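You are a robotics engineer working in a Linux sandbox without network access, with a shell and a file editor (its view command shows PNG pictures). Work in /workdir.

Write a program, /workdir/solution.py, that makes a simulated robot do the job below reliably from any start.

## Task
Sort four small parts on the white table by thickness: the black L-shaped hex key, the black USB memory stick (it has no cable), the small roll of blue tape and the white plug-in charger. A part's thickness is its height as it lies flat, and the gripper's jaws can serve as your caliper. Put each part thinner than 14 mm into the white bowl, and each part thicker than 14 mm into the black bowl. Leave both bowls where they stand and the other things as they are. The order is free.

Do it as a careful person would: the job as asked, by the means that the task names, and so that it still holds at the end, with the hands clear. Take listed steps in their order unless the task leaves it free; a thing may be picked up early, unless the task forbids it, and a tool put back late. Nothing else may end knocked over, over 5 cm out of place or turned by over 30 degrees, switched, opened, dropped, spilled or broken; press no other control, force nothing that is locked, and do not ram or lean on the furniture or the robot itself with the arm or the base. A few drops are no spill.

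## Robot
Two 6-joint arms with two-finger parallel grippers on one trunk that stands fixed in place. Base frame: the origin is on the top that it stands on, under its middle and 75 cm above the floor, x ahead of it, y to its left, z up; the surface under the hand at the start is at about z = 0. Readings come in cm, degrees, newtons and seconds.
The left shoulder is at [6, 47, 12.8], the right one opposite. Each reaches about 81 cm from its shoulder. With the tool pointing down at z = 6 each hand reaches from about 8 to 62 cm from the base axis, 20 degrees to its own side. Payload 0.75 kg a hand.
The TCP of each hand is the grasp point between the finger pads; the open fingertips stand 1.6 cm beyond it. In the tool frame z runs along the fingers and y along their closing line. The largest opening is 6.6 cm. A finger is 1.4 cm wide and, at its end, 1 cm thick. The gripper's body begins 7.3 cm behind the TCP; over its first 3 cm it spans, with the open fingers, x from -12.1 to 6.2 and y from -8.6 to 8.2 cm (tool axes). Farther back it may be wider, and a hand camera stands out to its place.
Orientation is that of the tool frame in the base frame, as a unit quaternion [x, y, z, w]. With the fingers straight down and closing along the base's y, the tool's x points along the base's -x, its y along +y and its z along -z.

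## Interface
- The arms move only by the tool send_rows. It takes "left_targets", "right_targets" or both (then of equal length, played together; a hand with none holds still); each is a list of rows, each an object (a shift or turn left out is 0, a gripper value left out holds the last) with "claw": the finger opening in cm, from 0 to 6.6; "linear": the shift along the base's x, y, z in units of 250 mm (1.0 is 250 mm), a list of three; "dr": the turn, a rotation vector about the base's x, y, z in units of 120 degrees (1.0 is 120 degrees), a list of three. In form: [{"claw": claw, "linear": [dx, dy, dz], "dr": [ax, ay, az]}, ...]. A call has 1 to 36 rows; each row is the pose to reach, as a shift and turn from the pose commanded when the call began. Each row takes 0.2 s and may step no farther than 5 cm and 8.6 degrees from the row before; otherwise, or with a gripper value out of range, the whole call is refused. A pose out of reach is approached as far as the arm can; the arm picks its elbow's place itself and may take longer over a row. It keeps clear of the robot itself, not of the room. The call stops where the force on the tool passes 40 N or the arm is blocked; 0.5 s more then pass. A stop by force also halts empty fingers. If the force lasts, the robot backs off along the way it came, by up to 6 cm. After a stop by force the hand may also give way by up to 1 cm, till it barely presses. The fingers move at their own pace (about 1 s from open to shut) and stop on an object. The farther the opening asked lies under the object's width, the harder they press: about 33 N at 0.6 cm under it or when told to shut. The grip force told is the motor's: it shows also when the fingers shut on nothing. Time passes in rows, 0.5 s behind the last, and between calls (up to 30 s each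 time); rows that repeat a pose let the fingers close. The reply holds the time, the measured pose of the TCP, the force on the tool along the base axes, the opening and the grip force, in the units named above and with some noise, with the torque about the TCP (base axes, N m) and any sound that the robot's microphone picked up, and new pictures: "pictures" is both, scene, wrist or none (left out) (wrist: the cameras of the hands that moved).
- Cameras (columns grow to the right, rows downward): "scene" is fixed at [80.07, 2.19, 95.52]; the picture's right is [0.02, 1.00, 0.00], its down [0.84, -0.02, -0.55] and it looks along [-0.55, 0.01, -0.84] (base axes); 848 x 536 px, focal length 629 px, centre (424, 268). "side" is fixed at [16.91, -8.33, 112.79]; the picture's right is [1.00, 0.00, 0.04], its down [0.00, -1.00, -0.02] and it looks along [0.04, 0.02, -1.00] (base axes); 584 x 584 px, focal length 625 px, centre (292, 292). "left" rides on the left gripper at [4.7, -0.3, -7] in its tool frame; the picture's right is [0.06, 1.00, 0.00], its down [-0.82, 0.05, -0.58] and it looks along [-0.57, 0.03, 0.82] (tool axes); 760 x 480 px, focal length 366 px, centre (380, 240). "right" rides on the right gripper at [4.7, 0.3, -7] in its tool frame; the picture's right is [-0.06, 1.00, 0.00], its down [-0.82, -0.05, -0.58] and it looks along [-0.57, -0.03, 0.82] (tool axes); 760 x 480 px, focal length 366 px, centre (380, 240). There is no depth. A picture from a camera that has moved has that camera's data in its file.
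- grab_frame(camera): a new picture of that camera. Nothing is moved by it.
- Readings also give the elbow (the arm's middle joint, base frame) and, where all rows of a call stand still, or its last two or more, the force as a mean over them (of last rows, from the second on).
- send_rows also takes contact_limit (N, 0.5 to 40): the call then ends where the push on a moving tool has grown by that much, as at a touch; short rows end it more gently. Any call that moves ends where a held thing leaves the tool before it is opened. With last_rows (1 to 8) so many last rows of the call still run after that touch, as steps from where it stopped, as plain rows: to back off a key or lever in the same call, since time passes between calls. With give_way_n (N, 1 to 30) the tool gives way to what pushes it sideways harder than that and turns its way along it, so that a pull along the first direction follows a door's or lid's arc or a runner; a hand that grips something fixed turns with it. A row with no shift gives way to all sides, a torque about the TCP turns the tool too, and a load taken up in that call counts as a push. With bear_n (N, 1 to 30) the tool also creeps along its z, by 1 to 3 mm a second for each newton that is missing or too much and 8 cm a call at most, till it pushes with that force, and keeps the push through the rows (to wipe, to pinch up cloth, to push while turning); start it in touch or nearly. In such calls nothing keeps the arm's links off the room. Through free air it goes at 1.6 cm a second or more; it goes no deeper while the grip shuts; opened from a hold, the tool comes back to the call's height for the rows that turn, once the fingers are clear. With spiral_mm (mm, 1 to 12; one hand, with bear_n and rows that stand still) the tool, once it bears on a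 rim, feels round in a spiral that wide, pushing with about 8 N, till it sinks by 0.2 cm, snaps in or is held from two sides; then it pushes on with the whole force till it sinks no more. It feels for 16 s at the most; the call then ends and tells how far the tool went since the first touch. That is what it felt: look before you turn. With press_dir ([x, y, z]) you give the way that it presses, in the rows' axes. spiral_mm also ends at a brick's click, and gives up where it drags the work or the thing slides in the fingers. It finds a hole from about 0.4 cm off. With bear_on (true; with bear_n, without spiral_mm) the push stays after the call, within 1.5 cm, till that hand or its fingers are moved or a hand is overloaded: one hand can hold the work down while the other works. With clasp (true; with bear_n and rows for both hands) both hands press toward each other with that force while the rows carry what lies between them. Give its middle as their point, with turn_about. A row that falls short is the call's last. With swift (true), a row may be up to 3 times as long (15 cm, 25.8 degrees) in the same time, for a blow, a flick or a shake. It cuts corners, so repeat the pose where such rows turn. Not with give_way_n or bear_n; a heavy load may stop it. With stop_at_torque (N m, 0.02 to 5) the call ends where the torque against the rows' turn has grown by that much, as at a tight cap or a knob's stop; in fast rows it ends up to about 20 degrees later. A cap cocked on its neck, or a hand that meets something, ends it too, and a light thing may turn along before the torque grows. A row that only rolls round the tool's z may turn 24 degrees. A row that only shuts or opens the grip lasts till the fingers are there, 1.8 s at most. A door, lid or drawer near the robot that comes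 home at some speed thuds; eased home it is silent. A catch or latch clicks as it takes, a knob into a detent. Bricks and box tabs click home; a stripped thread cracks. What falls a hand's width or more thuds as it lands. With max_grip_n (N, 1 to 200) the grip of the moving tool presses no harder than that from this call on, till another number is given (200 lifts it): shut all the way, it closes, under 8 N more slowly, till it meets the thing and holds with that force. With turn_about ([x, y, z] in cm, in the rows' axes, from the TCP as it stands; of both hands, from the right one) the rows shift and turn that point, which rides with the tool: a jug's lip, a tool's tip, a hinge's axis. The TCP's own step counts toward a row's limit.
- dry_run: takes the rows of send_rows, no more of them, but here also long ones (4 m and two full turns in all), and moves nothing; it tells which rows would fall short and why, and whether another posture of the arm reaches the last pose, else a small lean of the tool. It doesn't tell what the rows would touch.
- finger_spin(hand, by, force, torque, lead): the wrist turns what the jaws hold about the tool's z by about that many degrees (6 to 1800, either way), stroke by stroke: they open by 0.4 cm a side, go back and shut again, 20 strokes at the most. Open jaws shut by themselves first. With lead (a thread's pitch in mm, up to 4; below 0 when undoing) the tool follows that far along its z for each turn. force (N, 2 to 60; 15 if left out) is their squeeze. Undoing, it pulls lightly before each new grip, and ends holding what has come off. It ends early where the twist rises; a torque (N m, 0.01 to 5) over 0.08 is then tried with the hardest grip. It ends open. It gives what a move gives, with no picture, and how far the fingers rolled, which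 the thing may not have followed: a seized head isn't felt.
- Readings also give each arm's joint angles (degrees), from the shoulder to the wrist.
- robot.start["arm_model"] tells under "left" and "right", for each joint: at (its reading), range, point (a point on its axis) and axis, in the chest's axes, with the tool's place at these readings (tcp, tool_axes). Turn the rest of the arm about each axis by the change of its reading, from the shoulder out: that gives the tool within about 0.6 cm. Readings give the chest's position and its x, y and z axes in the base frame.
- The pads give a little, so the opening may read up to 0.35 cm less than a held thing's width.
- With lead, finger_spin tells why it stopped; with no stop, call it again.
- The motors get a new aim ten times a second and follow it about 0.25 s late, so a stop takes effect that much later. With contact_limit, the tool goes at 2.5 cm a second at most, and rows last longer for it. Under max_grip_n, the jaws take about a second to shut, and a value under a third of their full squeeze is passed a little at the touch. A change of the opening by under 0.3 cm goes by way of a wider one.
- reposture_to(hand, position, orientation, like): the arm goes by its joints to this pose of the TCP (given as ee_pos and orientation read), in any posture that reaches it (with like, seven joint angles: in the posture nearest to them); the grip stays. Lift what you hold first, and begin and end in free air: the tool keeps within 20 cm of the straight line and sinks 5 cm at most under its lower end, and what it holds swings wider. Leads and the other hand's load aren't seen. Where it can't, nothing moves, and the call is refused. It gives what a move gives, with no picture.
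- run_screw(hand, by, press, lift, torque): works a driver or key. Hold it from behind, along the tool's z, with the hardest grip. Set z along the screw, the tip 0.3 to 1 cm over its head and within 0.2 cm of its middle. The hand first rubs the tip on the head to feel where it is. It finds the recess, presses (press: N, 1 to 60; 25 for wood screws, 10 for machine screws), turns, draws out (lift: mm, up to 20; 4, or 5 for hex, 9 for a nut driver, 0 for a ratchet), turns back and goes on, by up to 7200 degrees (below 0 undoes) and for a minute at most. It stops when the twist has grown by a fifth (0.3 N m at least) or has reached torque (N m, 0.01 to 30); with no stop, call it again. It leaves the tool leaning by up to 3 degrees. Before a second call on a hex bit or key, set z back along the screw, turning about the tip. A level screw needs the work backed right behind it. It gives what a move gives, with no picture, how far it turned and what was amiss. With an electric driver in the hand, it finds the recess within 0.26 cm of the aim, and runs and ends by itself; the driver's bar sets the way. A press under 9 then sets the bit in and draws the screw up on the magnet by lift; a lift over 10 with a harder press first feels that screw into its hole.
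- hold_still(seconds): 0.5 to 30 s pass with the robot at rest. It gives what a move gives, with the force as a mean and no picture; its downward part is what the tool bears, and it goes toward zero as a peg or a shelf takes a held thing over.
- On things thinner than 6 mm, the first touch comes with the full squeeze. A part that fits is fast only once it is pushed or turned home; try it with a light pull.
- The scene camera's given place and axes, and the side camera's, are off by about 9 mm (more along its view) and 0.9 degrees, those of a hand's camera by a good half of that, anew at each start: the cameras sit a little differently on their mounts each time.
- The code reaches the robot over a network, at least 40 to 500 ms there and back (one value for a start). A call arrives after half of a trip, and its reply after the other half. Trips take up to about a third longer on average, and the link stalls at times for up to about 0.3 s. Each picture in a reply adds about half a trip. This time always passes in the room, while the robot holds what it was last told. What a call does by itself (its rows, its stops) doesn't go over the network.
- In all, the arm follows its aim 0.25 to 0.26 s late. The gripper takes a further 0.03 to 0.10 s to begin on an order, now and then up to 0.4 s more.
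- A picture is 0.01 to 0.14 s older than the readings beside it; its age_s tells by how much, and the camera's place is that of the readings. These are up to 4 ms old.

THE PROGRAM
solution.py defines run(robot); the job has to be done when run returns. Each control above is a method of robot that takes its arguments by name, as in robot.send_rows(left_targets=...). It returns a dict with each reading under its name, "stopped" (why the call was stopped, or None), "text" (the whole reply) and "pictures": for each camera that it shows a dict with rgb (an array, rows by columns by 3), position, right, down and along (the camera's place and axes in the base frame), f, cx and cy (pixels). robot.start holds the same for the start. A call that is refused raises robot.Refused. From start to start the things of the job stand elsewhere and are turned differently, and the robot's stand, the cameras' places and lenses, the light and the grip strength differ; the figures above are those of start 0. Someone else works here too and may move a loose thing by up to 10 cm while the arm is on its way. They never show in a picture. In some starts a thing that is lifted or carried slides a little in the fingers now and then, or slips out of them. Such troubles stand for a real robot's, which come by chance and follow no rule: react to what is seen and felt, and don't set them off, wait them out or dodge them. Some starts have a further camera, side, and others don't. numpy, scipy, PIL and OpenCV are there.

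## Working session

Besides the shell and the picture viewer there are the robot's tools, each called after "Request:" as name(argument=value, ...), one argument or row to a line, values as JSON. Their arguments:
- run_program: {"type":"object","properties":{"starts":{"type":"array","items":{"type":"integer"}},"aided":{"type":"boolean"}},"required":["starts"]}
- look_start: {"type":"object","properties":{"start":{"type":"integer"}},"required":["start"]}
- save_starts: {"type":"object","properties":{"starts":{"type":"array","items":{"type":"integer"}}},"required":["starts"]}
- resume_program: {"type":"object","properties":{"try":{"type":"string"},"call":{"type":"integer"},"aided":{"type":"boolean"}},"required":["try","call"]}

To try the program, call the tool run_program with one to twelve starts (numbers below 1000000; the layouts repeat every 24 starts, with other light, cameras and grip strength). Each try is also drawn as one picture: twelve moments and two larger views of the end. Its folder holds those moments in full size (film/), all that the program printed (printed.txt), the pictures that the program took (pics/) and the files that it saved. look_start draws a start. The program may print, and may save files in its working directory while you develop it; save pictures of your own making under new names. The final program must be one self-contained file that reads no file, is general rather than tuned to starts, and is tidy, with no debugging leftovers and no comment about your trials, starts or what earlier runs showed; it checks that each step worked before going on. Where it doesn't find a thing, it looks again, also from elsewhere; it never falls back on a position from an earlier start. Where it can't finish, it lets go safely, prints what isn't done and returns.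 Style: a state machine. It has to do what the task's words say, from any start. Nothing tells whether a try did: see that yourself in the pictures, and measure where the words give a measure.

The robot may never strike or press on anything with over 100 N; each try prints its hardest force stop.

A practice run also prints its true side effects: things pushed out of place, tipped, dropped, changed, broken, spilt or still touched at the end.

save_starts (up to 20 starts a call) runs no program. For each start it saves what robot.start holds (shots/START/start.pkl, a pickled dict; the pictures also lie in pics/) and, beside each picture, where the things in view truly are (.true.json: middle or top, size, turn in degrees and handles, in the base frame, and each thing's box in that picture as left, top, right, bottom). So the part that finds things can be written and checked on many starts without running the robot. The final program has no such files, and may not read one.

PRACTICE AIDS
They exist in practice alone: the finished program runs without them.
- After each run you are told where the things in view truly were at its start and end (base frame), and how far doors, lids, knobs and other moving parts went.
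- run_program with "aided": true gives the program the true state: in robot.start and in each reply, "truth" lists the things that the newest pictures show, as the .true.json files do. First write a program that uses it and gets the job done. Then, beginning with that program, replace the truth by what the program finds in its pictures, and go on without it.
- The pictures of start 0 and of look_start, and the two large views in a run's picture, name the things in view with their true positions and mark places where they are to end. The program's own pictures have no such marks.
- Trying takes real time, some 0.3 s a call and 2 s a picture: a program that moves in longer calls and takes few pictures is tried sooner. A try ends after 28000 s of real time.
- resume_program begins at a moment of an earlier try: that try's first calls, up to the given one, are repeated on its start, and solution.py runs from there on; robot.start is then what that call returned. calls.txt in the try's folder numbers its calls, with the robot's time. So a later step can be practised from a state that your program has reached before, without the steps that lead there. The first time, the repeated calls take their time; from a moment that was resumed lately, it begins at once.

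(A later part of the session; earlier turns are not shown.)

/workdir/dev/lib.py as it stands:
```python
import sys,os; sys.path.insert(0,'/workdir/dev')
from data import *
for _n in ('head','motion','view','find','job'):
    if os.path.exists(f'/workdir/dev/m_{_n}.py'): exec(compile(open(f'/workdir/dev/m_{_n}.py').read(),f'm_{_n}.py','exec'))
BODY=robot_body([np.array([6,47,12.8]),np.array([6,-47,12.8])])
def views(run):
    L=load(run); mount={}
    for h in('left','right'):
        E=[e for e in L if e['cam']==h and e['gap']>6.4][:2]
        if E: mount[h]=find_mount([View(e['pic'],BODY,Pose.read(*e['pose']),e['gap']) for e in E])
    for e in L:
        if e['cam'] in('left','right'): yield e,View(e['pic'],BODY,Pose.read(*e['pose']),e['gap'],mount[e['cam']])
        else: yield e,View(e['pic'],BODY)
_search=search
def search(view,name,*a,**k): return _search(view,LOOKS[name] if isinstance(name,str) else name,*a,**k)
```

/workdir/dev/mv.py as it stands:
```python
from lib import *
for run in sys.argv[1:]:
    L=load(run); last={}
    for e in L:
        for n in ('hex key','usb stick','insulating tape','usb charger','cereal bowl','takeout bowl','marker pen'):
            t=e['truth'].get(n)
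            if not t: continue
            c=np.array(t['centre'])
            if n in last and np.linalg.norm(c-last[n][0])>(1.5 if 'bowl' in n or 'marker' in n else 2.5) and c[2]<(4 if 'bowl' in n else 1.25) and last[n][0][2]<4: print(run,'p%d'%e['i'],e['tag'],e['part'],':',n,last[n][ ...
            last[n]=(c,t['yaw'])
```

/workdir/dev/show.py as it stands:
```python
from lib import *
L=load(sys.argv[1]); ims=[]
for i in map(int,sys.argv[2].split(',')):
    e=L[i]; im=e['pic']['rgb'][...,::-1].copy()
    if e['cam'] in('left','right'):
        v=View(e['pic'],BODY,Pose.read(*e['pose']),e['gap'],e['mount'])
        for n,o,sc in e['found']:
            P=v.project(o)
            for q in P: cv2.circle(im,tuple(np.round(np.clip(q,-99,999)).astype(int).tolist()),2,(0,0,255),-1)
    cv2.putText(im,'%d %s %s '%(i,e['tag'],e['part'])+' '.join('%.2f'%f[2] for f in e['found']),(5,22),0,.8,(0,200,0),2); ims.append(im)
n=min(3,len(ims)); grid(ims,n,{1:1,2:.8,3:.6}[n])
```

Request:
run_program(
  starts=[108,109,110,111,112,113,114,115,116,117,118,119],
  aided=true,
)

```text
start 108: the program ran to its end; ended at 317 s after 214 calls; force stops 0; side effects: none; picture: runs/024_start108/film.png
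truly, at the start (base frame, cm): usb stick middle [22.2, -12.9, 0.5], turned -62.0 degrees; cereal bowl middle [44.0, -15.2, 3.4], turned -3.0 degrees; usb charger middle [22.6, 10.5, 1.2], turned 15.0 degrees; takeout bowl middle [47.3, 10.2, 3.5], turned -165.0 degrees; insulating tape middle [27.0, -0.2, 1.0], turned -1.0 degrees; hex key middle [35.4, -29.5, 0.3], turned 111.0 degrees; marker pen middle [37.8, -38.0, 0.9], turned 0.0 degrees; banana middle [44.5, 24.2, 1.6]; chilli middle [40.9, 32.8, 0.9], turned 0.0 degrees; onion middle [58.8, -20.0, 3.9], turned 10.0 degrees; raisin bagel middle [41.0, 44.3, 1.9]; dinner plate middle [65.8, -40.0, 1.3], turned 0.0 degrees; paper cup middle [72.8, -18.0, 5.6], turned 0.0 degrees
truly, at the end (base frame, cm): usb stick middle [43.4, -15.1, 1.3], turned -131.0 degrees; cereal bowl middle [44.0, -15.2, 3.4], turned -3.0 degrees; usb charger middle [48.1, 9.1, 1.6], turned -41.0 degrees; takeout bowl middle [47.3, 10.2, 3.5], turned -165.0 degrees; insulating tape middle [47.2, 9.8, 3.8], turned 24.0 degrees; hex key middle [44.8, -17.2, 3.1], turned 49.0 degrees; potato middle [29.9, 55.9, 2.6], turned 70.0 degrees; raisin bagel middle [41.0, 44.3, 1.9]; marker pen middle [37.8, -38.0, 0.9], turned 0.0 degrees; chilli middle [40.9, 32.8, 0.9], turned 0.0 degrees; wide usb plug middle [24.6, 68.8, 0.3], turned -140.0 degrees; banana middle [44.5, 24.2, 1.6]
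charger: 24 mm thick, for the black bowl
tape: 18 mm thick, for the black bowl
USB stick: 9 mm thick, for the white bowl
hex key: 5 mm thick, for the white bowl
all four parts are sorted
cpu 19 pics 31

start 109: the program ran to its end; ended at 276 s after 220 calls; force stops 0; side effects: none; picture: runs/024_start109/film.png
truly, at the start (base frame, cm): usb stick middle [18.4, -19.4, 0.5], turned -44.0 degrees; cereal bowl middle [35.5, -19.9, 3.4], turned 108.0 degrees; usb charger middle [23.1, 4.2, 1.2], turned 113.0 degrees; takeout bowl middle [40.0, 9.5, 3.5], turned 14.0 degrees; insulating tape middle [15.7, -5.4, 1.0], turned 84.0 degrees; hex key middle [12.9, -30.2, 0.3], turned 72.0 degrees; marker pen middle [32.0, -41.8, 0.9], turned 0.0 degrees; onion middle [53.0, -23.8, 3.9], turned 10.0 degrees; banana middle [44.5, 24.2, 1.6]; dinner plate middle [60.0, -43.8, 1.3], turned 0.0 degrees; chilli middle [40.9, 32.8, 0.9], turned 0.0 degrees; paper cup middle [67.0, -21.8, 5.6], turned 0.0 degrees
truly, at the end (base frame, cm): usb stick middle [34.9, -19.6, 1.3], turned -135.0 degrees; cereal bowl middle [35.5, -19.9, 3.4], turned 108.0 degrees; usb charger middle [39.5, 9.7, 1.6], turned 133.0 degrees; takeout bowl middle [40.0, 9.5, 3.5], turned 14.0 degrees; insulating tape middle [39.8, 9.1, 3.8], turned 129.0 degrees; hex key middle [36.0, -21.4, 3.3], turned 40.0 degrees; marker pen middle [32.0, -41.8, 0.9], turned 0.0 degrees; potato middle [29.9, 55.9, 2.6], turned 70.0 degrees; raisin bagel middle [41.0, 44.3, 1.9]; chilli middle [40.9, 32.8, 0.9], turned 0.0 degrees; banana middle [44.5, 24.2, 1.6]; dinner plate middle [60.0, -43.8, 1.3], turned 0.0 degrees; onion middle [53.0, -23.8, 3.9], turned 10.0 degrees
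charger: 24 mm thick, for the black bowl
tape: 19 mm thick, for the black bowl
USB stick: 9 mm thick, for the white bowl
hex key: 5 mm thick, for the white bowl
all four parts are sorted
cpu 19 pics 32

start 110: the program ran to its end; ended at 260 s after 228 calls; force stops 0; side effects: none; picture: runs/024_start110/film.png
truly, at the start (base frame, cm): usb stick middle [20.6, -22.1, 0.5], turned 57.0 degrees; cereal bowl middle [33.2, -24.0, 3.4], turned 0.0 degrees; usb charger middle [11.9, 5.5, 1.2], turned -138.0 degrees; takeout bowl middle [40.9, -2.1, 3.5], turned -29.0 degrees; insulating tape middle [9.1, -7.5, 1.0], turned 11.0 degrees; hex key middle [13.6, -35.7, 0.3], turned 11.0 degrees; potato middle [29.9, 45.9, 2.6], turned 70.0 degrees; marker pen middle [27.2, -48.0, 0.9], turned 0.0 degrees; raisin bagel middle [41.0, 34.3, 1.9]; wide usb plug middle [24.6, 58.8, 0.3], turned -140.0 degrees; onion middle [48.2, -30.0, 3.9], turned 10.0 degrees; dinner plate middle [55.2, -50.0, 1.3], turned 0.0 degrees; chilli middle [40.9, 22.8, 0.9], turned 0.0 degrees; paper cup middle [62.2, -28.0, 5.6], turned 0.0 degrees; cross screwdriver middle [31.0, 76.0, 1.5], turned 8.0 degrees; long usb cable middle [53.8, 67.0, 0.2]
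truly, at the end (base frame, cm): usb stick middle [33.4, -24.5, 1.3], turned 40.0 degrees; cereal bowl middle [33.2, -24.0, 3.4], turned 0.0 degrees; usb charger middle [40.9, -2.8, 1.6], turned -129.0 degrees; takeout bowl middle [40.9, -2.1, 3.5], turned -29.0 degrees; insulating tape middle [41.5, -1.8, 3.8], turned -43.0 degrees; hex key middle [33.7, -22.9, 2.7], turned -44.0 degrees; potato middle [29.9, 45.9, 2.6], turned 70.0 degrees; marker pen middle [27.2, -48.0, 0.9], turned 0.0 degrees; wide usb plug middle [24.6, 58.8, 0.3], turned -140.0 degrees; raisin bagel middle [41.0, 34.3, 1.9]; onion middle [48.2, -30.0, 3.9], turned 10.0 degrees; dinner plate middle [55.2, -50.0, 1.3], turned 0.0 degrees; chilli middle [40.9, 22.8, 0.9], turned 0.0 degrees; cross screwdriver middle [31.0, 76.0, 1.5], turned 8.0 degrees; long usb cable middle [53.8, 67.0, 0.2]; paper cup middle [62.2, -28.0, 5.6], turned 0.0 degrees
charger: 24 mm thick, for the black bowl
tape: 18 mm thick, for the black bowl
USB stick: 9 mm thick, for the white bowl
approach: the hex key is no longer in sight
hex key: 4 mm thick, for the white bowl
all four parts are sorted
cpu 23 pics 34

start 111: the program ran to its end; ended at 287 s after 218 calls; force stops 0; side effects: none; picture: runs/024_start111/film.png
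truly, at the start (base frame, cm): usb stick middle [9.3, -11.8, 0.5], turned 120.0 degrees; cereal bowl middle [32.6, -14.0, 3.4], turned 0.0 degrees; usb charger middle [8.9, 20.0, 1.2], turned -94.0 degrees; takeout bowl middle [32.4, 8.4, 3.5], turned 45.0 degrees; insulating tape middle [10.7, 0.9, 1.0], turned -14.0 degrees; hex key middle [19.7, -17.7, 0.3], turned -121.0 degrees; onion middle [47.6, -20.0, 3.9], turned 10.0 degrees; banana middle [44.5, 24.2, 1.6]; marker pen middle [26.6, -38.0, 0.9], turned 0.0 degrees; chilli middle [40.9, 32.8, 0.9], turned 0.0 degrees; paper cup middle [61.6, -18.0, 5.6], turned 0.0 degrees; dinner plate middle [54.6, -40.0, 1.3], turned 0.0 degrees; raisin bagel middle [41.0, 44.3, 1.9]
truly, at the end (base frame, cm): usb stick middle [32.1, -13.6, 1.3], turned -129.0 degrees; cereal bowl middle [32.6, -14.0, 3.4], turned 0.0 degrees; usb charger middle [33.3, 7.8, 1.6], turned -59.0 degrees; takeout bowl middle [32.4, 8.4, 3.5], turned 45.0 degrees; insulating tape middle [32.6, 8.4, 3.8], turned -42.0 degrees; hex key middle [31.9, -13.1, 2.9], turned -116.0 degrees; potato middle [29.9, 55.9, 2.6], turned 70.0 degrees; marker pen middle [26.6, -38.0, 0.9], turned 0.0 degrees; raisin bagel middle [41.0, 44.3, 1.9]; chilli middle [40.9, 32.8, 0.9], turned 0.0 degrees; wide usb plug middle [24.6, 68.8, 0.3], turned -140.0 degrees; dinner plate middle [54.6, -40.0, 1.3], turned 0.0 degrees; banana middle [44.5, 24.2, 1.6]; onion middle [47.6, -20.0, 3.9], turned 10.0 degrees
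charger: 24 mm thick, for the black bowl
tape: 19 mm thick, for the black bowl
USB stick: 9 mm thick, for the white bowl
hex key: 5 mm thick, for the white bowl
all four parts are sorted
cpu 18 pics 31

start 112: the program ran to its end; ended at 329 s after 214 calls; force stops 0; side effects: none; picture: runs/024_start112/film.png
truly, at the start (base frame, cm): usb stick middle [18.1, -6.6, 0.5], turned 66.0 degrees; cereal bowl middle [42.6, -15.8, 3.4], turned 5.0 degrees; usb charger middle [15.2, 16.8, 1.2], turned -165.0 degrees; takeout bowl middle [52.8, 8.2, 3.5], turned -25.0 degrees; insulating tape middle [27.1, -4.1, 1.0], turned -29.0 degrees; hex key middle [15.7, -15.6, 0.3], turned 47.0 degrees; banana middle [44.5, 24.2, 1.6]; marker pen middle [36.0, -38.0, 0.9], turned 0.0 degrees; chilli middle [40.9, 32.8, 0.9], turned 0.0 degrees; onion middle [57.0, -20.0, 3.9], turned 10.0 degrees; raisin bagel middle [41.0, 44.3, 1.9]
truly, at the end (base frame, cm): usb stick middle [42.3, -15.1, 1.3], turned 47.0 degrees; cereal bowl middle [42.6, -15.8, 3.4], turned 5.0 degrees; usb charger middle [51.7, 9.6, 1.6], turned 143.0 degrees; takeout bowl middle [52.8, 8.2, 3.5], turned -25.0 degrees; insulating tape middle [52.1, 8.5, 3.8], turned 26.0 degrees; hex key middle [41.1, -15.1, 2.8], turned 53.0 degrees; potato middle [29.9, 55.9, 2.6], turned 70.0 degrees; raisin bagel middle [41.0, 44.3, 1.9]; marker pen middle [36.0, -38.0, 0.9], turned 0.0 degrees; chilli middle [40.9, 32.8, 0.9], turned 0.0 degrees; banana middle [44.5, 24.2, 1.6]; dinner plate middle [64.0, -40.0, 1.3], turned 0.0 degrees
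charger: 23 mm thick, for the black bowl
tape: 19 mm thick, for the black bowl
USB stick: 8 mm thick, for the white bowl
hex key: 4 mm thick, for the white bowl
all four parts are sorted
cpu 18 pics 31

start 113: the program ran to its end; ended at 290 s after 225 calls; force stops 0; side effects: none; picture: runs/024_start113/film.png
truly, at the start (base frame, cm): usb stick middle [10.0, -9.2, 0.5], turned -39.0 degrees; cereal bowl middle [36.2, -16.4, 3.4], turned -88.0 degrees; usb charger middle [13.5, 22.1, 1.2], turned 180.0 degrees; takeout bowl middle [40.9, 8.2, 3.5], turned -120.0 degrees; insulating tape middle [10.1, 4.5, 1.0], turned -175.0 degrees; hex key middle [20.5, -18.5, 0.3], turned 11.0 degrees; onion middle [49.9, -20.0, 3.9], turned 10.0 degrees; marker pen middle [28.9, -38.0, 0.9], turned 0.0 degrees; banana middle [44.5, 24.2, 1.6]; chilli middle [40.9, 32.8, 0.9], turned 0.0 degrees; paper cup middle [63.9, -18.0, 5.6], turned 0.0 degrees; dinner plate middle [56.9, -40.0, 1.3], turned 0.0 degrees; raisin bagel middle [41.0, 44.3, 1.9]
truly, at the end (base frame, cm): usb stick middle [36.3, -15.8, 1.3], turned 42.0 degrees; cereal bowl middle [36.2, -16.4, 3.4], turned -88.0 degrees; usb charger middle [40.9, 7.9, 1.6], turned 132.0 degrees; takeout bowl middle [40.9, 8.2, 3.5], turned -120.0 degrees; insulating tape middle [41.4, 7.8, 3.8], turned 145.0 degrees; hex key middle [36.3, -17.8, 3.6], turned 30.0 degrees; potato middle [29.9, 55.9, 2.6], turned 70.0 degrees; marker pen middle [28.9, -38.0, 0.9], turned 0.0 degrees; raisin bagel middle [41.0, 44.3, 1.9]; chilli middle [40.9, 32.8, 0.9], turned 0.0 degrees; banana middle [44.5, 24.2, 1.6]; dinner plate middle [56.9, -40.0, 1.3], turned 0.0 degrees; onion middle [49.9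, -20.0, 3.9], turned 10.0 degrees
approach: the charger is no longer in sight
charger: 24 mm thick, for the black bowl
tape: 19 mm thick, for the black bowl
USB stick: 9 mm thick, for the white bowl
hex key: 4 mm thick, for the white bowl
all four parts are sorted
cpu 20 pics 34

start 114: the program ran to its end; ended at 320 s after 254 calls; force stops 0; side effects: none; picture: runs/024_start114/film.png
truly, at the start (base frame, cm): usb stick middle [15.7, -13.4, 0.5], turned -168.0 degrees; cereal bowl middle [28.7, -19.0, 3.4], turned 0.0 degrees; usb charger middle [9.6, 6.4, 1.2], turned -76.0 degrees; takeout bowl middle [42.1, 4.0, 3.5], turned -173.0 degrees; insulating tape middle [20.9, -4.2, 1.0], turned -162.0 degrees; hex key middle [15.4, -35.6, 0.3], turned 58.0 degrees; raisin bagel middle [36.0, 39.3, 1.9]; onion middle [43.7, -25.0, 3.9], turned 10.0 degrees; potato middle [24.9, 50.9, 2.6], turned 70.0 degrees; marker pen middle [22.7, -43.0, 0.9], turned 0.0 degrees; chilli middle [35.9, 27.8, 0.9], turned 0.0 degrees; paper cup middle [57.7, -23.0, 5.6], turned 0.0 degrees; wide usb plug middle [19.6, 63.8, 0.3], turned -140.0 degrees; dinner plate middle [50.7, -45.0, 1.3], turned 0.0 degrees; banana middle [39.5, 19.2, 1.6]; long usb cable middle [48.8, 72.0, 0.2]
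truly, at the end (base frame, cm): usb stick middle [28.4, -19.4, 1.3], turned -131.0 degrees; cereal bowl middle [28.7, -19.0, 3.4], turned 0.0 degrees; usb charger middle [42.9, 4.0, 1.6], turned -52.0 degrees; takeout bowl middle [42.1, 4.0, 3.5], turned -173.0 degrees; insulating tape middle [42.2, 4.5, 3.8], turned -141.0 degrees; hex key middle [29.8, -19.8, 2.8], turned 61.0 degrees; potato middle [24.9, 50.9, 2.6], turned 70.0 degrees; marker pen middle [22.7, -43.0, 0.9], turned 0.0 degrees; raisin bagel middle [36.0, 39.3, 1.9]; dinner plate middle [50.7, -45.0, 1.3], turned 0.0 degrees; wide usb plug middle [19.6, 63.8, 0.3], turned -140.0 degrees; chilli middle [35.9, 27.8, 0.9], turned 0.0 degrees; onion middle [43.7, -25.0, 3.9], turned 10.0 degrees; banana middle [39.5, 19.2, 1.6]; long usb cable middle [48.8, 72.0, 0.2]; paper cup middle [57.7, -23.0, 5.6], turned 0.0 degrees
charger: 24 mm thick, for the black bowl
tape: 18 mm thick, for the black bowl
USB stick: 8 mm thick, for the white bowl
hex key: 5 mm thick, for the white bowl
all four parts are sorted
cpu 25 pics 37

start 115: the program ran to its end; ended at 283 s after 223 calls; force stops 0; side effects: none; picture: runs/024_start115/film.png
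truly, at the start (base frame, cm): usb stick middle [9.5, -11.1, 0.5], turned -9.0 degrees; cereal bowl middle [17.7, -22.2, 3.4], turned -94.0 degrees; usb charger middle [23.9, 18.4, 1.2], turned 163.0 degrees; takeout bowl middle [39.2, 10.0, 3.5], turned 83.0 degrees; insulating tape middle [10.6, 6.6, 1.0], turned -133.0 degrees; hex key middle [1.2, -16.9, 0.3], turned 163.0 degrees; onion middle [42.0, -20.0, 3.9], turned 10.0 degrees; banana middle [39.5, 24.2, 1.6]; paper cup middle [56.0, -18.0, 5.6], turned 0.0 degrees; chilli middle [35.9, 32.8, 0.9], turned 0.0 degrees; marker pen middle [21.0, -38.0, 0.9], turned 0.0 degrees; dinner plate middle [49.0, -40.0, 1.3], turned 0.0 degrees; raisin bagel middle [36.0, 44.3, 1.9]
truly, at the end (base frame, cm): usb stick middle [17.2, -22.5, 1.3], turned -117.0 degrees; cereal bowl middle [17.7, -22.2, 3.4], turned -94.0 degrees; usb charger middle [38.8, 10.7, 1.6], turned 135.0 degrees; takeout bowl middle [39.2, 10.0, 3.5], turned 83.0 degrees; insulating tape middle [39.5, 10.5, 3.8], turned -113.0 degrees; hex key middle [16.8, -22.3, 2.6], turned 73.0 degrees; raisin bagel middle [36.0, 44.3, 1.9]; potato middle [24.9, 55.9, 2.6], turned 70.0 degrees; marker pen middle [21.0, -38.0, 0.9], turned 0.0 degrees; chilli middle [35.9, 32.8, 0.9], turned 0.0 degrees; dinner plate middle [49.0, -40.0, 1.3], turned 0.0 degrees; banana middle [39.5, 24.2, 1.6]; onion middle [42.0, -20.0, 3.9], turned 10.0 degrees
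charger: 23 mm thick, for the black bowl
tape: 18 mm thick, for the black bowl
USB stick: 9 mm thick, for the white bowl
hex key: 5 mm thick, for the white bowl
all four parts are sorted
cpu 21 pics 33

start 116: the program ran to its end; ended at 257 s after 216 calls; force stops 0; side effects: none; picture: runs/024_start116/film.png
truly, at the start (base frame, cm): usb stick middle [11.7, -0.8, 0.5], turned 112.0 degrees; cereal bowl middle [31.7, -14.0, 3.4], turned 0.0 degrees; usb charger middle [12.3, 21.8, 1.2], turned -9.0 degrees; takeout bowl middle [42.7, 6.5, 3.5], turned -62.0 degrees; insulating tape middle [19.6, 4.1, 1.0], turned -136.0 degrees; hex key middle [5.8, -20.6, 0.3], turned 130.0 degrees; banana middle [44.5, 24.2, 1.6]; chilli middle [40.9, 32.8, 0.9], turned 0.0 degrees; onion middle [46.7, -20.0, 3.9], turned 10.0 degrees; marker pen middle [25.7, -38.0, 0.9], turned 0.0 degrees; raisin bagel middle [41.0, 44.3, 1.9]; paper cup middle [60.7, -18.0, 5.6], turned 0.0 degrees
truly, at the end (base frame, cm): usb stick middle [31.4, -14.0, 1.3], turned 53.0 degrees; cereal bowl middle [31.7, -14.0, 3.4], turned 0.0 degrees; usb charger middle [42.7, 6.0, 1.6], turned -47.0 degrees; takeout bowl middle [42.7, 6.5, 3.5], turned -62.0 degrees; insulating tape middle [42.8, 6.9, 3.8], turned -114.0 degrees; hex key middle [31.9, -13.7, 2.5], turned 40.0 degrees; potato middle [29.9, 55.9, 2.6], turned 70.0 degrees; raisin bagel middle [41.0, 44.3, 1.9]; marker pen middle [25.7, -38.0, 0.9], turned 0.0 degrees; chilli middle [40.9, 32.8, 0.9], turned 0.0 degrees; dinner plate middle [53.7, -40.0, 1.3], turned 0.0 degrees; banana middle [44.5, 24.2, 1.6]; onion middle [46.7, -20.0, 3.9], turned 10.0 degrees
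charger: 23 mm thick, for the black bowl
tape: 19 mm thick, for the black bowl
USB stick: 9 mm thick, for the white bowl
hex key: 5 mm thick, for the white bowl
all four parts are sorted
cpu 18 pics 31

start 117: the program ran to its end; ended at 254 s after 218 calls; force stops 0; side effects: none; picture: runs/024_start117/film.png
truly, at the start (base frame, cm): usb stick middle [17.4, -20.7, 0.5], turned 53.0 degrees; cereal bowl middle [38.0, -32.2, 3.4], turned -83.0 degrees; usb charger middle [13.7, -0.4, 1.2], turned 85.0 degrees; takeout bowl middle [51.8, -5.1, 3.5], turned -143.0 degrees; insulating tape middle [9.0, -10.6, 1.0], turned 45.0 degrees; hex key middle [22.8, -35.7, 0.3], turned -179.0 degrees; potato middle [29.9, 45.9, 2.6], turned 70.0 degrees; raisin bagel middle [41.0, 34.3, 1.9]; onion middle [53.0, -35.6, 3.9], turned 10.0 degrees; marker pen middle [32.0, -53.6, 0.9], turned 0.0 degrees; wide usb plug middle [24.6, 58.8, 0.3], turned -140.0 degrees; chilli middle [40.9, 22.8, 0.9], turned 0.0 degrees; paper cup middle [67.0, -33.6, 5.6], turned 0.0 degrees; dinner plate middle [60.0, -55.6, 1.3], turned 0.0 degrees; long usb cable middle [53.8, 67.0, 0.2]; cross screwdriver middle [31.0, 76.0, 1.5], turned 8.0 degrees
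truly, at the end (base frame, cm): usb stick middle [38.1, -31.7, 1.3], turned 21.0 degrees; cereal bowl middle [38.0, -32.2, 3.4], turned -83.0 degrees; usb charger middle [51.2, -4.6, 1.6], turned 39.0 degrees; takeout bowl middle [51.6, -5.1, 3.5], turned -144.0 degrees; insulating tape middle [51.5, -4.4, 3.8], turned -4.0 degrees; hex key middle [38.6, -32.4, 2.6], turned -150.0 degrees; potato middle [29.9, 45.9, 2.6], turned 70.0 degrees; marker pen middle [32.0, -53.6, 0.9], turned 0.0 degrees; wide usb plug middle [24.6, 58.8, 0.3], turned -140.0 degrees; raisin bagel middle [41.0, 34.3, 1.9]; onion middle [53.0, -35.6, 3.9], turned 10.0 degrees; chilli middle [40.9, 22.8, 0.9], turned 0.0 degrees; cross screwdriver middle [31.0, 76.0, 1.5], turned 8.0 degrees; dinner plate middle [60.0, -55.6, 1.3], turned 0.0 degrees; long usb cable middle [53.8, 67.0, 0.2]; banana middle [44.5, 14.2, 1.6]
charger: 23 mm thick, for the black bowl
tape: 18 mm thick, for the black bowl
USB stick: 8 mm thick, for the white bowl
hex key: 5 mm thick, for the white bowl
all four parts are sorted
cpu 16 pics 31

start 118: the program ran to its end; ended at 289 s after 242 calls; force stops 0; side effects: none; picture: runs/024_start118/film.png
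truly, at the start (base frame, cm): usb stick middle [8.8, -20.9, 0.5], turned 41.0 degrees; cereal bowl middle [35.0, -20.1, 3.4], turned 178.0 degrees; usb charger middle [19.5, 3.8, 1.2], turned -90.0 degrees; takeout bowl middle [42.5, 1.0, 3.5], turned 17.0 degrees; insulating tape middle [12.4, -4.9, 1.0], turned -134.0 degrees; hex key middle [15.9, -36.1, 0.3], turned 86.0 degrees; raisin bagel middle [41.0, 39.3, 1.9]; potato middle [29.9, 50.9, 2.6], turned 70.0 degrees; marker pen middle [28.0, -43.0, 0.9], turned 0.0 degrees; onion middle [49.0, -25.0, 3.9], turned 10.0 degrees; dinner plate middle [56.0, -45.0, 1.3], turned 0.0 degrees; chilli middle [40.9, 27.8, 0.9], turned 0.0 degrees; wide usb plug middle [24.6, 63.8, 0.3], turned -140.0 degrees; paper cup middle [63.0, -23.0, 5.6], turned 0.0 degrees; banana middle [44.5, 19.2, 1.6]; long usb cable middle [53.8, 72.0, 0.2]
truly, at the end (base frame, cm): usb stick middle [35.4, -19.9, 1.3], turned 41.0 degrees; cereal bowl middle [35.0, -20.1, 3.4], turned 178.0 degrees; usb charger middle [43.6, 0.0, 1.6], turned -46.0 degrees; takeout bowl middle [42.5, 1.0, 3.5], turned 17.0 degrees; insulating tape middle [43.1, 0.9, 3.8], turned -113.0 degrees; hex key middle [34.3, -24.5, 0.3], turned -42.0 degrees; potato middle [29.9, 50.9, 2.6], turned 70.0 degrees; marker pen middle [28.0, -43.0, 0.9], turned 0.0 degrees; raisin bagel middle [41.0, 39.3, 1.9]; wide usb plug middle [24.6, 63.8, 0.3], turned -140.0 degrees; chilli middle [40.9, 27.8, 0.9], turned 0.0 degrees; dinner plate middle [56.0, -45.0, 1.3], turned 0.0 degrees; onion middle [49.0, -25.0, 3.9], turned 10.0 degrees; banana middle [44.5, 19.2, 1.6]; long usb cable middle [53.8, 72.0, 0.2]
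charger: 23 mm thick, for the black bowl
tape: 19 mm thick, for the black bowl
USB stick: 8 mm thick, for the white bowl
hex key: 5 mm thick, for the white bowl
carry: a move ended early: stopped in row 5 (right hand): the held thing left the tool; the commanded pose is now the measured one
carry: a move ended early: stopped in row 7 (right hand): the held thing left the tool; the commanded pose is now the measured one
the hex key does not show in the white bowl
all four parts are sorted
cpu 20 pics 34

start 119: the program ran to its end; ended at 316 s after 213 calls; force stops 0; side effects: none; picture: runs/024_start119/film.png
truly, at the start (base frame, cm): usb stick middle [13.7, -13.7, 0.5], turned 139.0 degrees; cereal bowl middle [33.2, -24.9, 3.4], turned 7.0 degrees; usb charger middle [11.1, 1.0, 1.2], turned -154.0 degrees; takeout bowl middle [46.8, 2.7, 3.5], turned -171.0 degrees; insulating tape middle [24.1, -5.3, 1.0], turned 119.0 degrees; hex key middle [18.6, -31.9, 0.3], turned 122.0 degrees; potato middle [29.9, 55.9, 2.6], turned 70.0 degrees; raisin bagel middle [41.0, 44.3, 1.9]; marker pen middle [32.0, -41.0, 0.9], turned 0.0 degrees; chilli middle [40.9, 32.8, 0.9], turned 0.0 degrees; wide usb plug middle [24.6, 68.8, 0.3], turned -140.0 degrees; banana middle [44.5, 24.2, 1.6]; onion middle [53.0, -23.0, 3.9], turned 10.0 degrees
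truly, at the end (base frame, cm): usb stick middle [33.6, -24.5, 1.3], turned 37.0 degrees; cereal bowl middle [33.2, -24.9, 3.4], turned 7.0 degrees; usb charger middle [45.9, 3.6, 1.6], turned 131.0 degrees; takeout bowl middle [46.8, 2.7, 3.5], turned -171.0 degrees; insulating tape middle [46.0, 2.8, 3.8], turned -179.0 degrees; hex key middle [32.2, -24.0, 2.8], turned 41.0 degrees; potato middle [29.9, 55.9, 2.6], turned 70.0 degrees; marker pen middle [32.0, -41.0, 0.9], turned 0.0 degrees; raisin bagel middle [41.0, 44.3, 1.9]; chilli middle [40.9, 32.8, 0.9], turned 0.0 degrees; wide usb plug middle [24.6, 68.8, 0.3], turned -140.0 degrees; banana middle [44.5, 24.2, 1.6]; dinner plate middle [60.0, -43.0, 1.3], turned 0.0 degrees; onion middle [53.0, -23.0, 3.9], turned 10.0 degrees
charger: 24 mm thick, for the black bowl
tape: 19 mm thick, for the black bowl
USB stick: 9 mm thick, for the white bowl
hex key: 4 mm thick, for the white bowl
all four parts are sorted
cpu 19 pics 31
```

```bash
cd /workdir; OMP_NUM_THREADS=1 python3 dev/mv.py $(ls runs | grep '^02[34]') | cut -c1-120
```

```text
023_start103 p8 approach charger : usb charger [22.6 16.3] -11 -> [17.  23.5] -4
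023_start105 p20 approach USB stick : usb stick [ 18.1 -25. ] -77 -> [ 23.5 -26. ] -86
023_start97 p8 approach charger : usb charger [27.  15.6] -70 -> [22. 23.] -71
024_start110 p26 approach hex key : hex key [ 13.6 -35.7] 11 -> [  9.4 -31.4] 5
024_start113 p8 approach charger : usb charger [13.5 22.1] 180 -> [ 7.1 23.5] 175
024_start114 p8 approach charger : usb charger [9.6 6.4] -76 -> [8.4 0.5] -76
024_start114 p12 find charger : usb charger [8.4 0.5] -76 -> [13.1  4.7] -75
024_start115 p8 approach charger : usb charger [23.9 18.4] 163 -> [24.2 23.8] 161
024_start118 p27 find hex key : hex key [ 15.9 -36.1] 86 -> [ 19.9 -35.8] 56
024_start118 p30 confirm hex key : hex key [ 19.9 -35.8] 56 -> [ 34.3 -24.5] -42
```

```bash
cd /workdir && awk '/^SEIZE hex/{f=1} f' runs/024_start118/trace.txt | cut -c1-130 | awk '/^STRADDLE/{s=1} /^SEIZE/{s=0} !s' | head -50; OMP_NUM_THREADS=1 python3 dev/show.py 024_start118 30,31,32,33
```

```text
SEIZE hex key #194 t230
      #195 t231 r [18.15, -33.24, 1.89] g0.47 F[-0.0, 3.0, 2.0] 
      #196 t233 r [17.87, -33.77, 4.96] g0.47 F[-0.0, -1.0, -10.0] 
CARRY hex key #196 t233
      #198 t235 r [18.2, -33.5, 15.78] g0.01 F[0.0, 1.0, 1.0] stopped in row 5 (right hand): the held thing left the tool; the com
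  SETBACK a move ended early: stopped in row 5 (right hand): the held thing left the tool; the commanded pose is now the measured 
RECOVER hex key #198 t235
      #199 t236 r [18.2, -33.5, 15.77] g0.01 F[-1.0, -0.0, 1.0] 
      #200 t237 r [18.2, -33.5, 15.77] g2.38 F[0.0, 1.0, 0.0] 
      #201 t238 r [18.19, -33.52, 15.79] g2.38 F[-2.0, -1.0, -4.0] 
CHOOSE hex key #201 t238
FIND hex key #201 t238
      #203 t242 r [15.44, -36.35, 16.14] g6.59 F[4.0, 8.0, 5.0] 
    p27 wrist hex key: [L1 1.00 s1.00 e[-2.0, 1.2]] [L0 0.71 s0.88 e[4.0, 2.8]]
APPROACH hex key #204 t242
      #205 t245 r [15.43, -36.38, 16.1] g2.87 F[4.0, 6.0, 2.0] 
      #207 t246 r [19.33, -35.31, 9.35] g6.57 F[0.0, 0.0, 8.0] 
    p28 track dark: [1.00 s0.96 d[-0.1, 0.1]]
      #209 t249 r [20.36, -33.23, 4.93] g2.87 F[1.0, -0.0, 6.0] 
    p29 track dark: [1.00 s0.60 d[-0.0, 0.0]]
    p29 wrist hex key: [L1 0.99 s0.63 e[-2.0, 1.5]] [L0 0.95 s0.55 e[3.9, 3.0]]
    grasp right pt[2.5, 0.0] roll15 tilt(0, 0) gap2.8 cost0.6
SEIZE hex key #224 t264
      #225 t266 r [20.4, -33.21, 1.6] g0.48 F[1.0, 1.0, 1.0] 
      #226 t268 r [19.98, -33.56, 4.5] g0.48 F[1.0, 1.0, -11.0] 
CARRY hex key #226 t268
      #228 t269 r [20.16, -33.36, 15.32] g0.48 F[2.0, 1.0, -9.0] 
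      #229 t272 r [30.36, -24.74, 15.35] g0.01 F[10.0, 8.0, 3.0] stopped in row 7 (right hand): the held thing left the tool; the 
  SETBACK a move ended early: stopped in row 7 (right hand): the held thing left the tool; the commanded pose is now the measured 
RECOVER hex key #229 t272
      #230 t272 r [30.25, -24.84, 15.34] g0.01 F[10.0, 9.0, 2.0] 
      #231 t274 r [30.21, -24.81, 15.35] g2.40 F[4.0, 3.0, -2.0] 
      #232 t275 r [30.02, -24.98, 15.6] g2.40 F[1.0, -0.0, -9.0] 
CONFIRM hex key #232 t275
      #234 t276 r [31.63, -23.73, 16.56] g6.59 F[-9.0, -8.0, -3.0] 
    p30 wrist white bowl: [L1 0.92 s0.83 e[0.2, -0.4]] [L0 0.91 s0.82 e[0.3, -0.3]]
    p30 inbowl dark 7.1
CHOOSE hex key #235 t276
FIND hex key #235 t276
      #237 t278 r [27.27, -27.73, 16.37] g6.59 F[9.0, 8.0, 4.0] 
    p31 wrist hex key: [L0 0.94 s1.00 e[0.3, -0.4]] [L1 0.57 s1.00 e[0.0, -0.1]]
CHOOSE hex key #238 t278
INSPECT hex key #238 t278
      #239 t282 r [30.1, -47.0, 28.07] g6.59 F[4.0, 2.0, -6.0] 
    p33 fixed USB stick: [L0 0.95 s1.00 e[-0.3, 0.3]] [L1 0.67 s1.00 e[0.6, 0.2]]
    p33 fixed USB stick: [L0 1.00 s1.00 e[-0.0, 1.0]] [L1 0.83 s1.00 e[-0.6, 1.7]]
    p33 fixed charger: [L0 0.72 s1.00 e[-47.3, 39.0]] [L0 0.72 s1.00 e[-46.1, -39.4]]
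    p33 fixed charger: [L0 0.68 s0.79 e[-45.0, -55.6]] [L1 0.63 s1.00 e[-46.7, -56.0]]
    p33 fixed hex key: [L0 0.42 s1.00 e[-7.6, -16.2]] [L0 0.06 s1.00 e[10.4, 23.4]]
    p33 fixed hex key: [L1 0.06 s1.00 e[8.7, 30.1]] [L0 0.06 s1.00 e[9.8, 24.1]]
```

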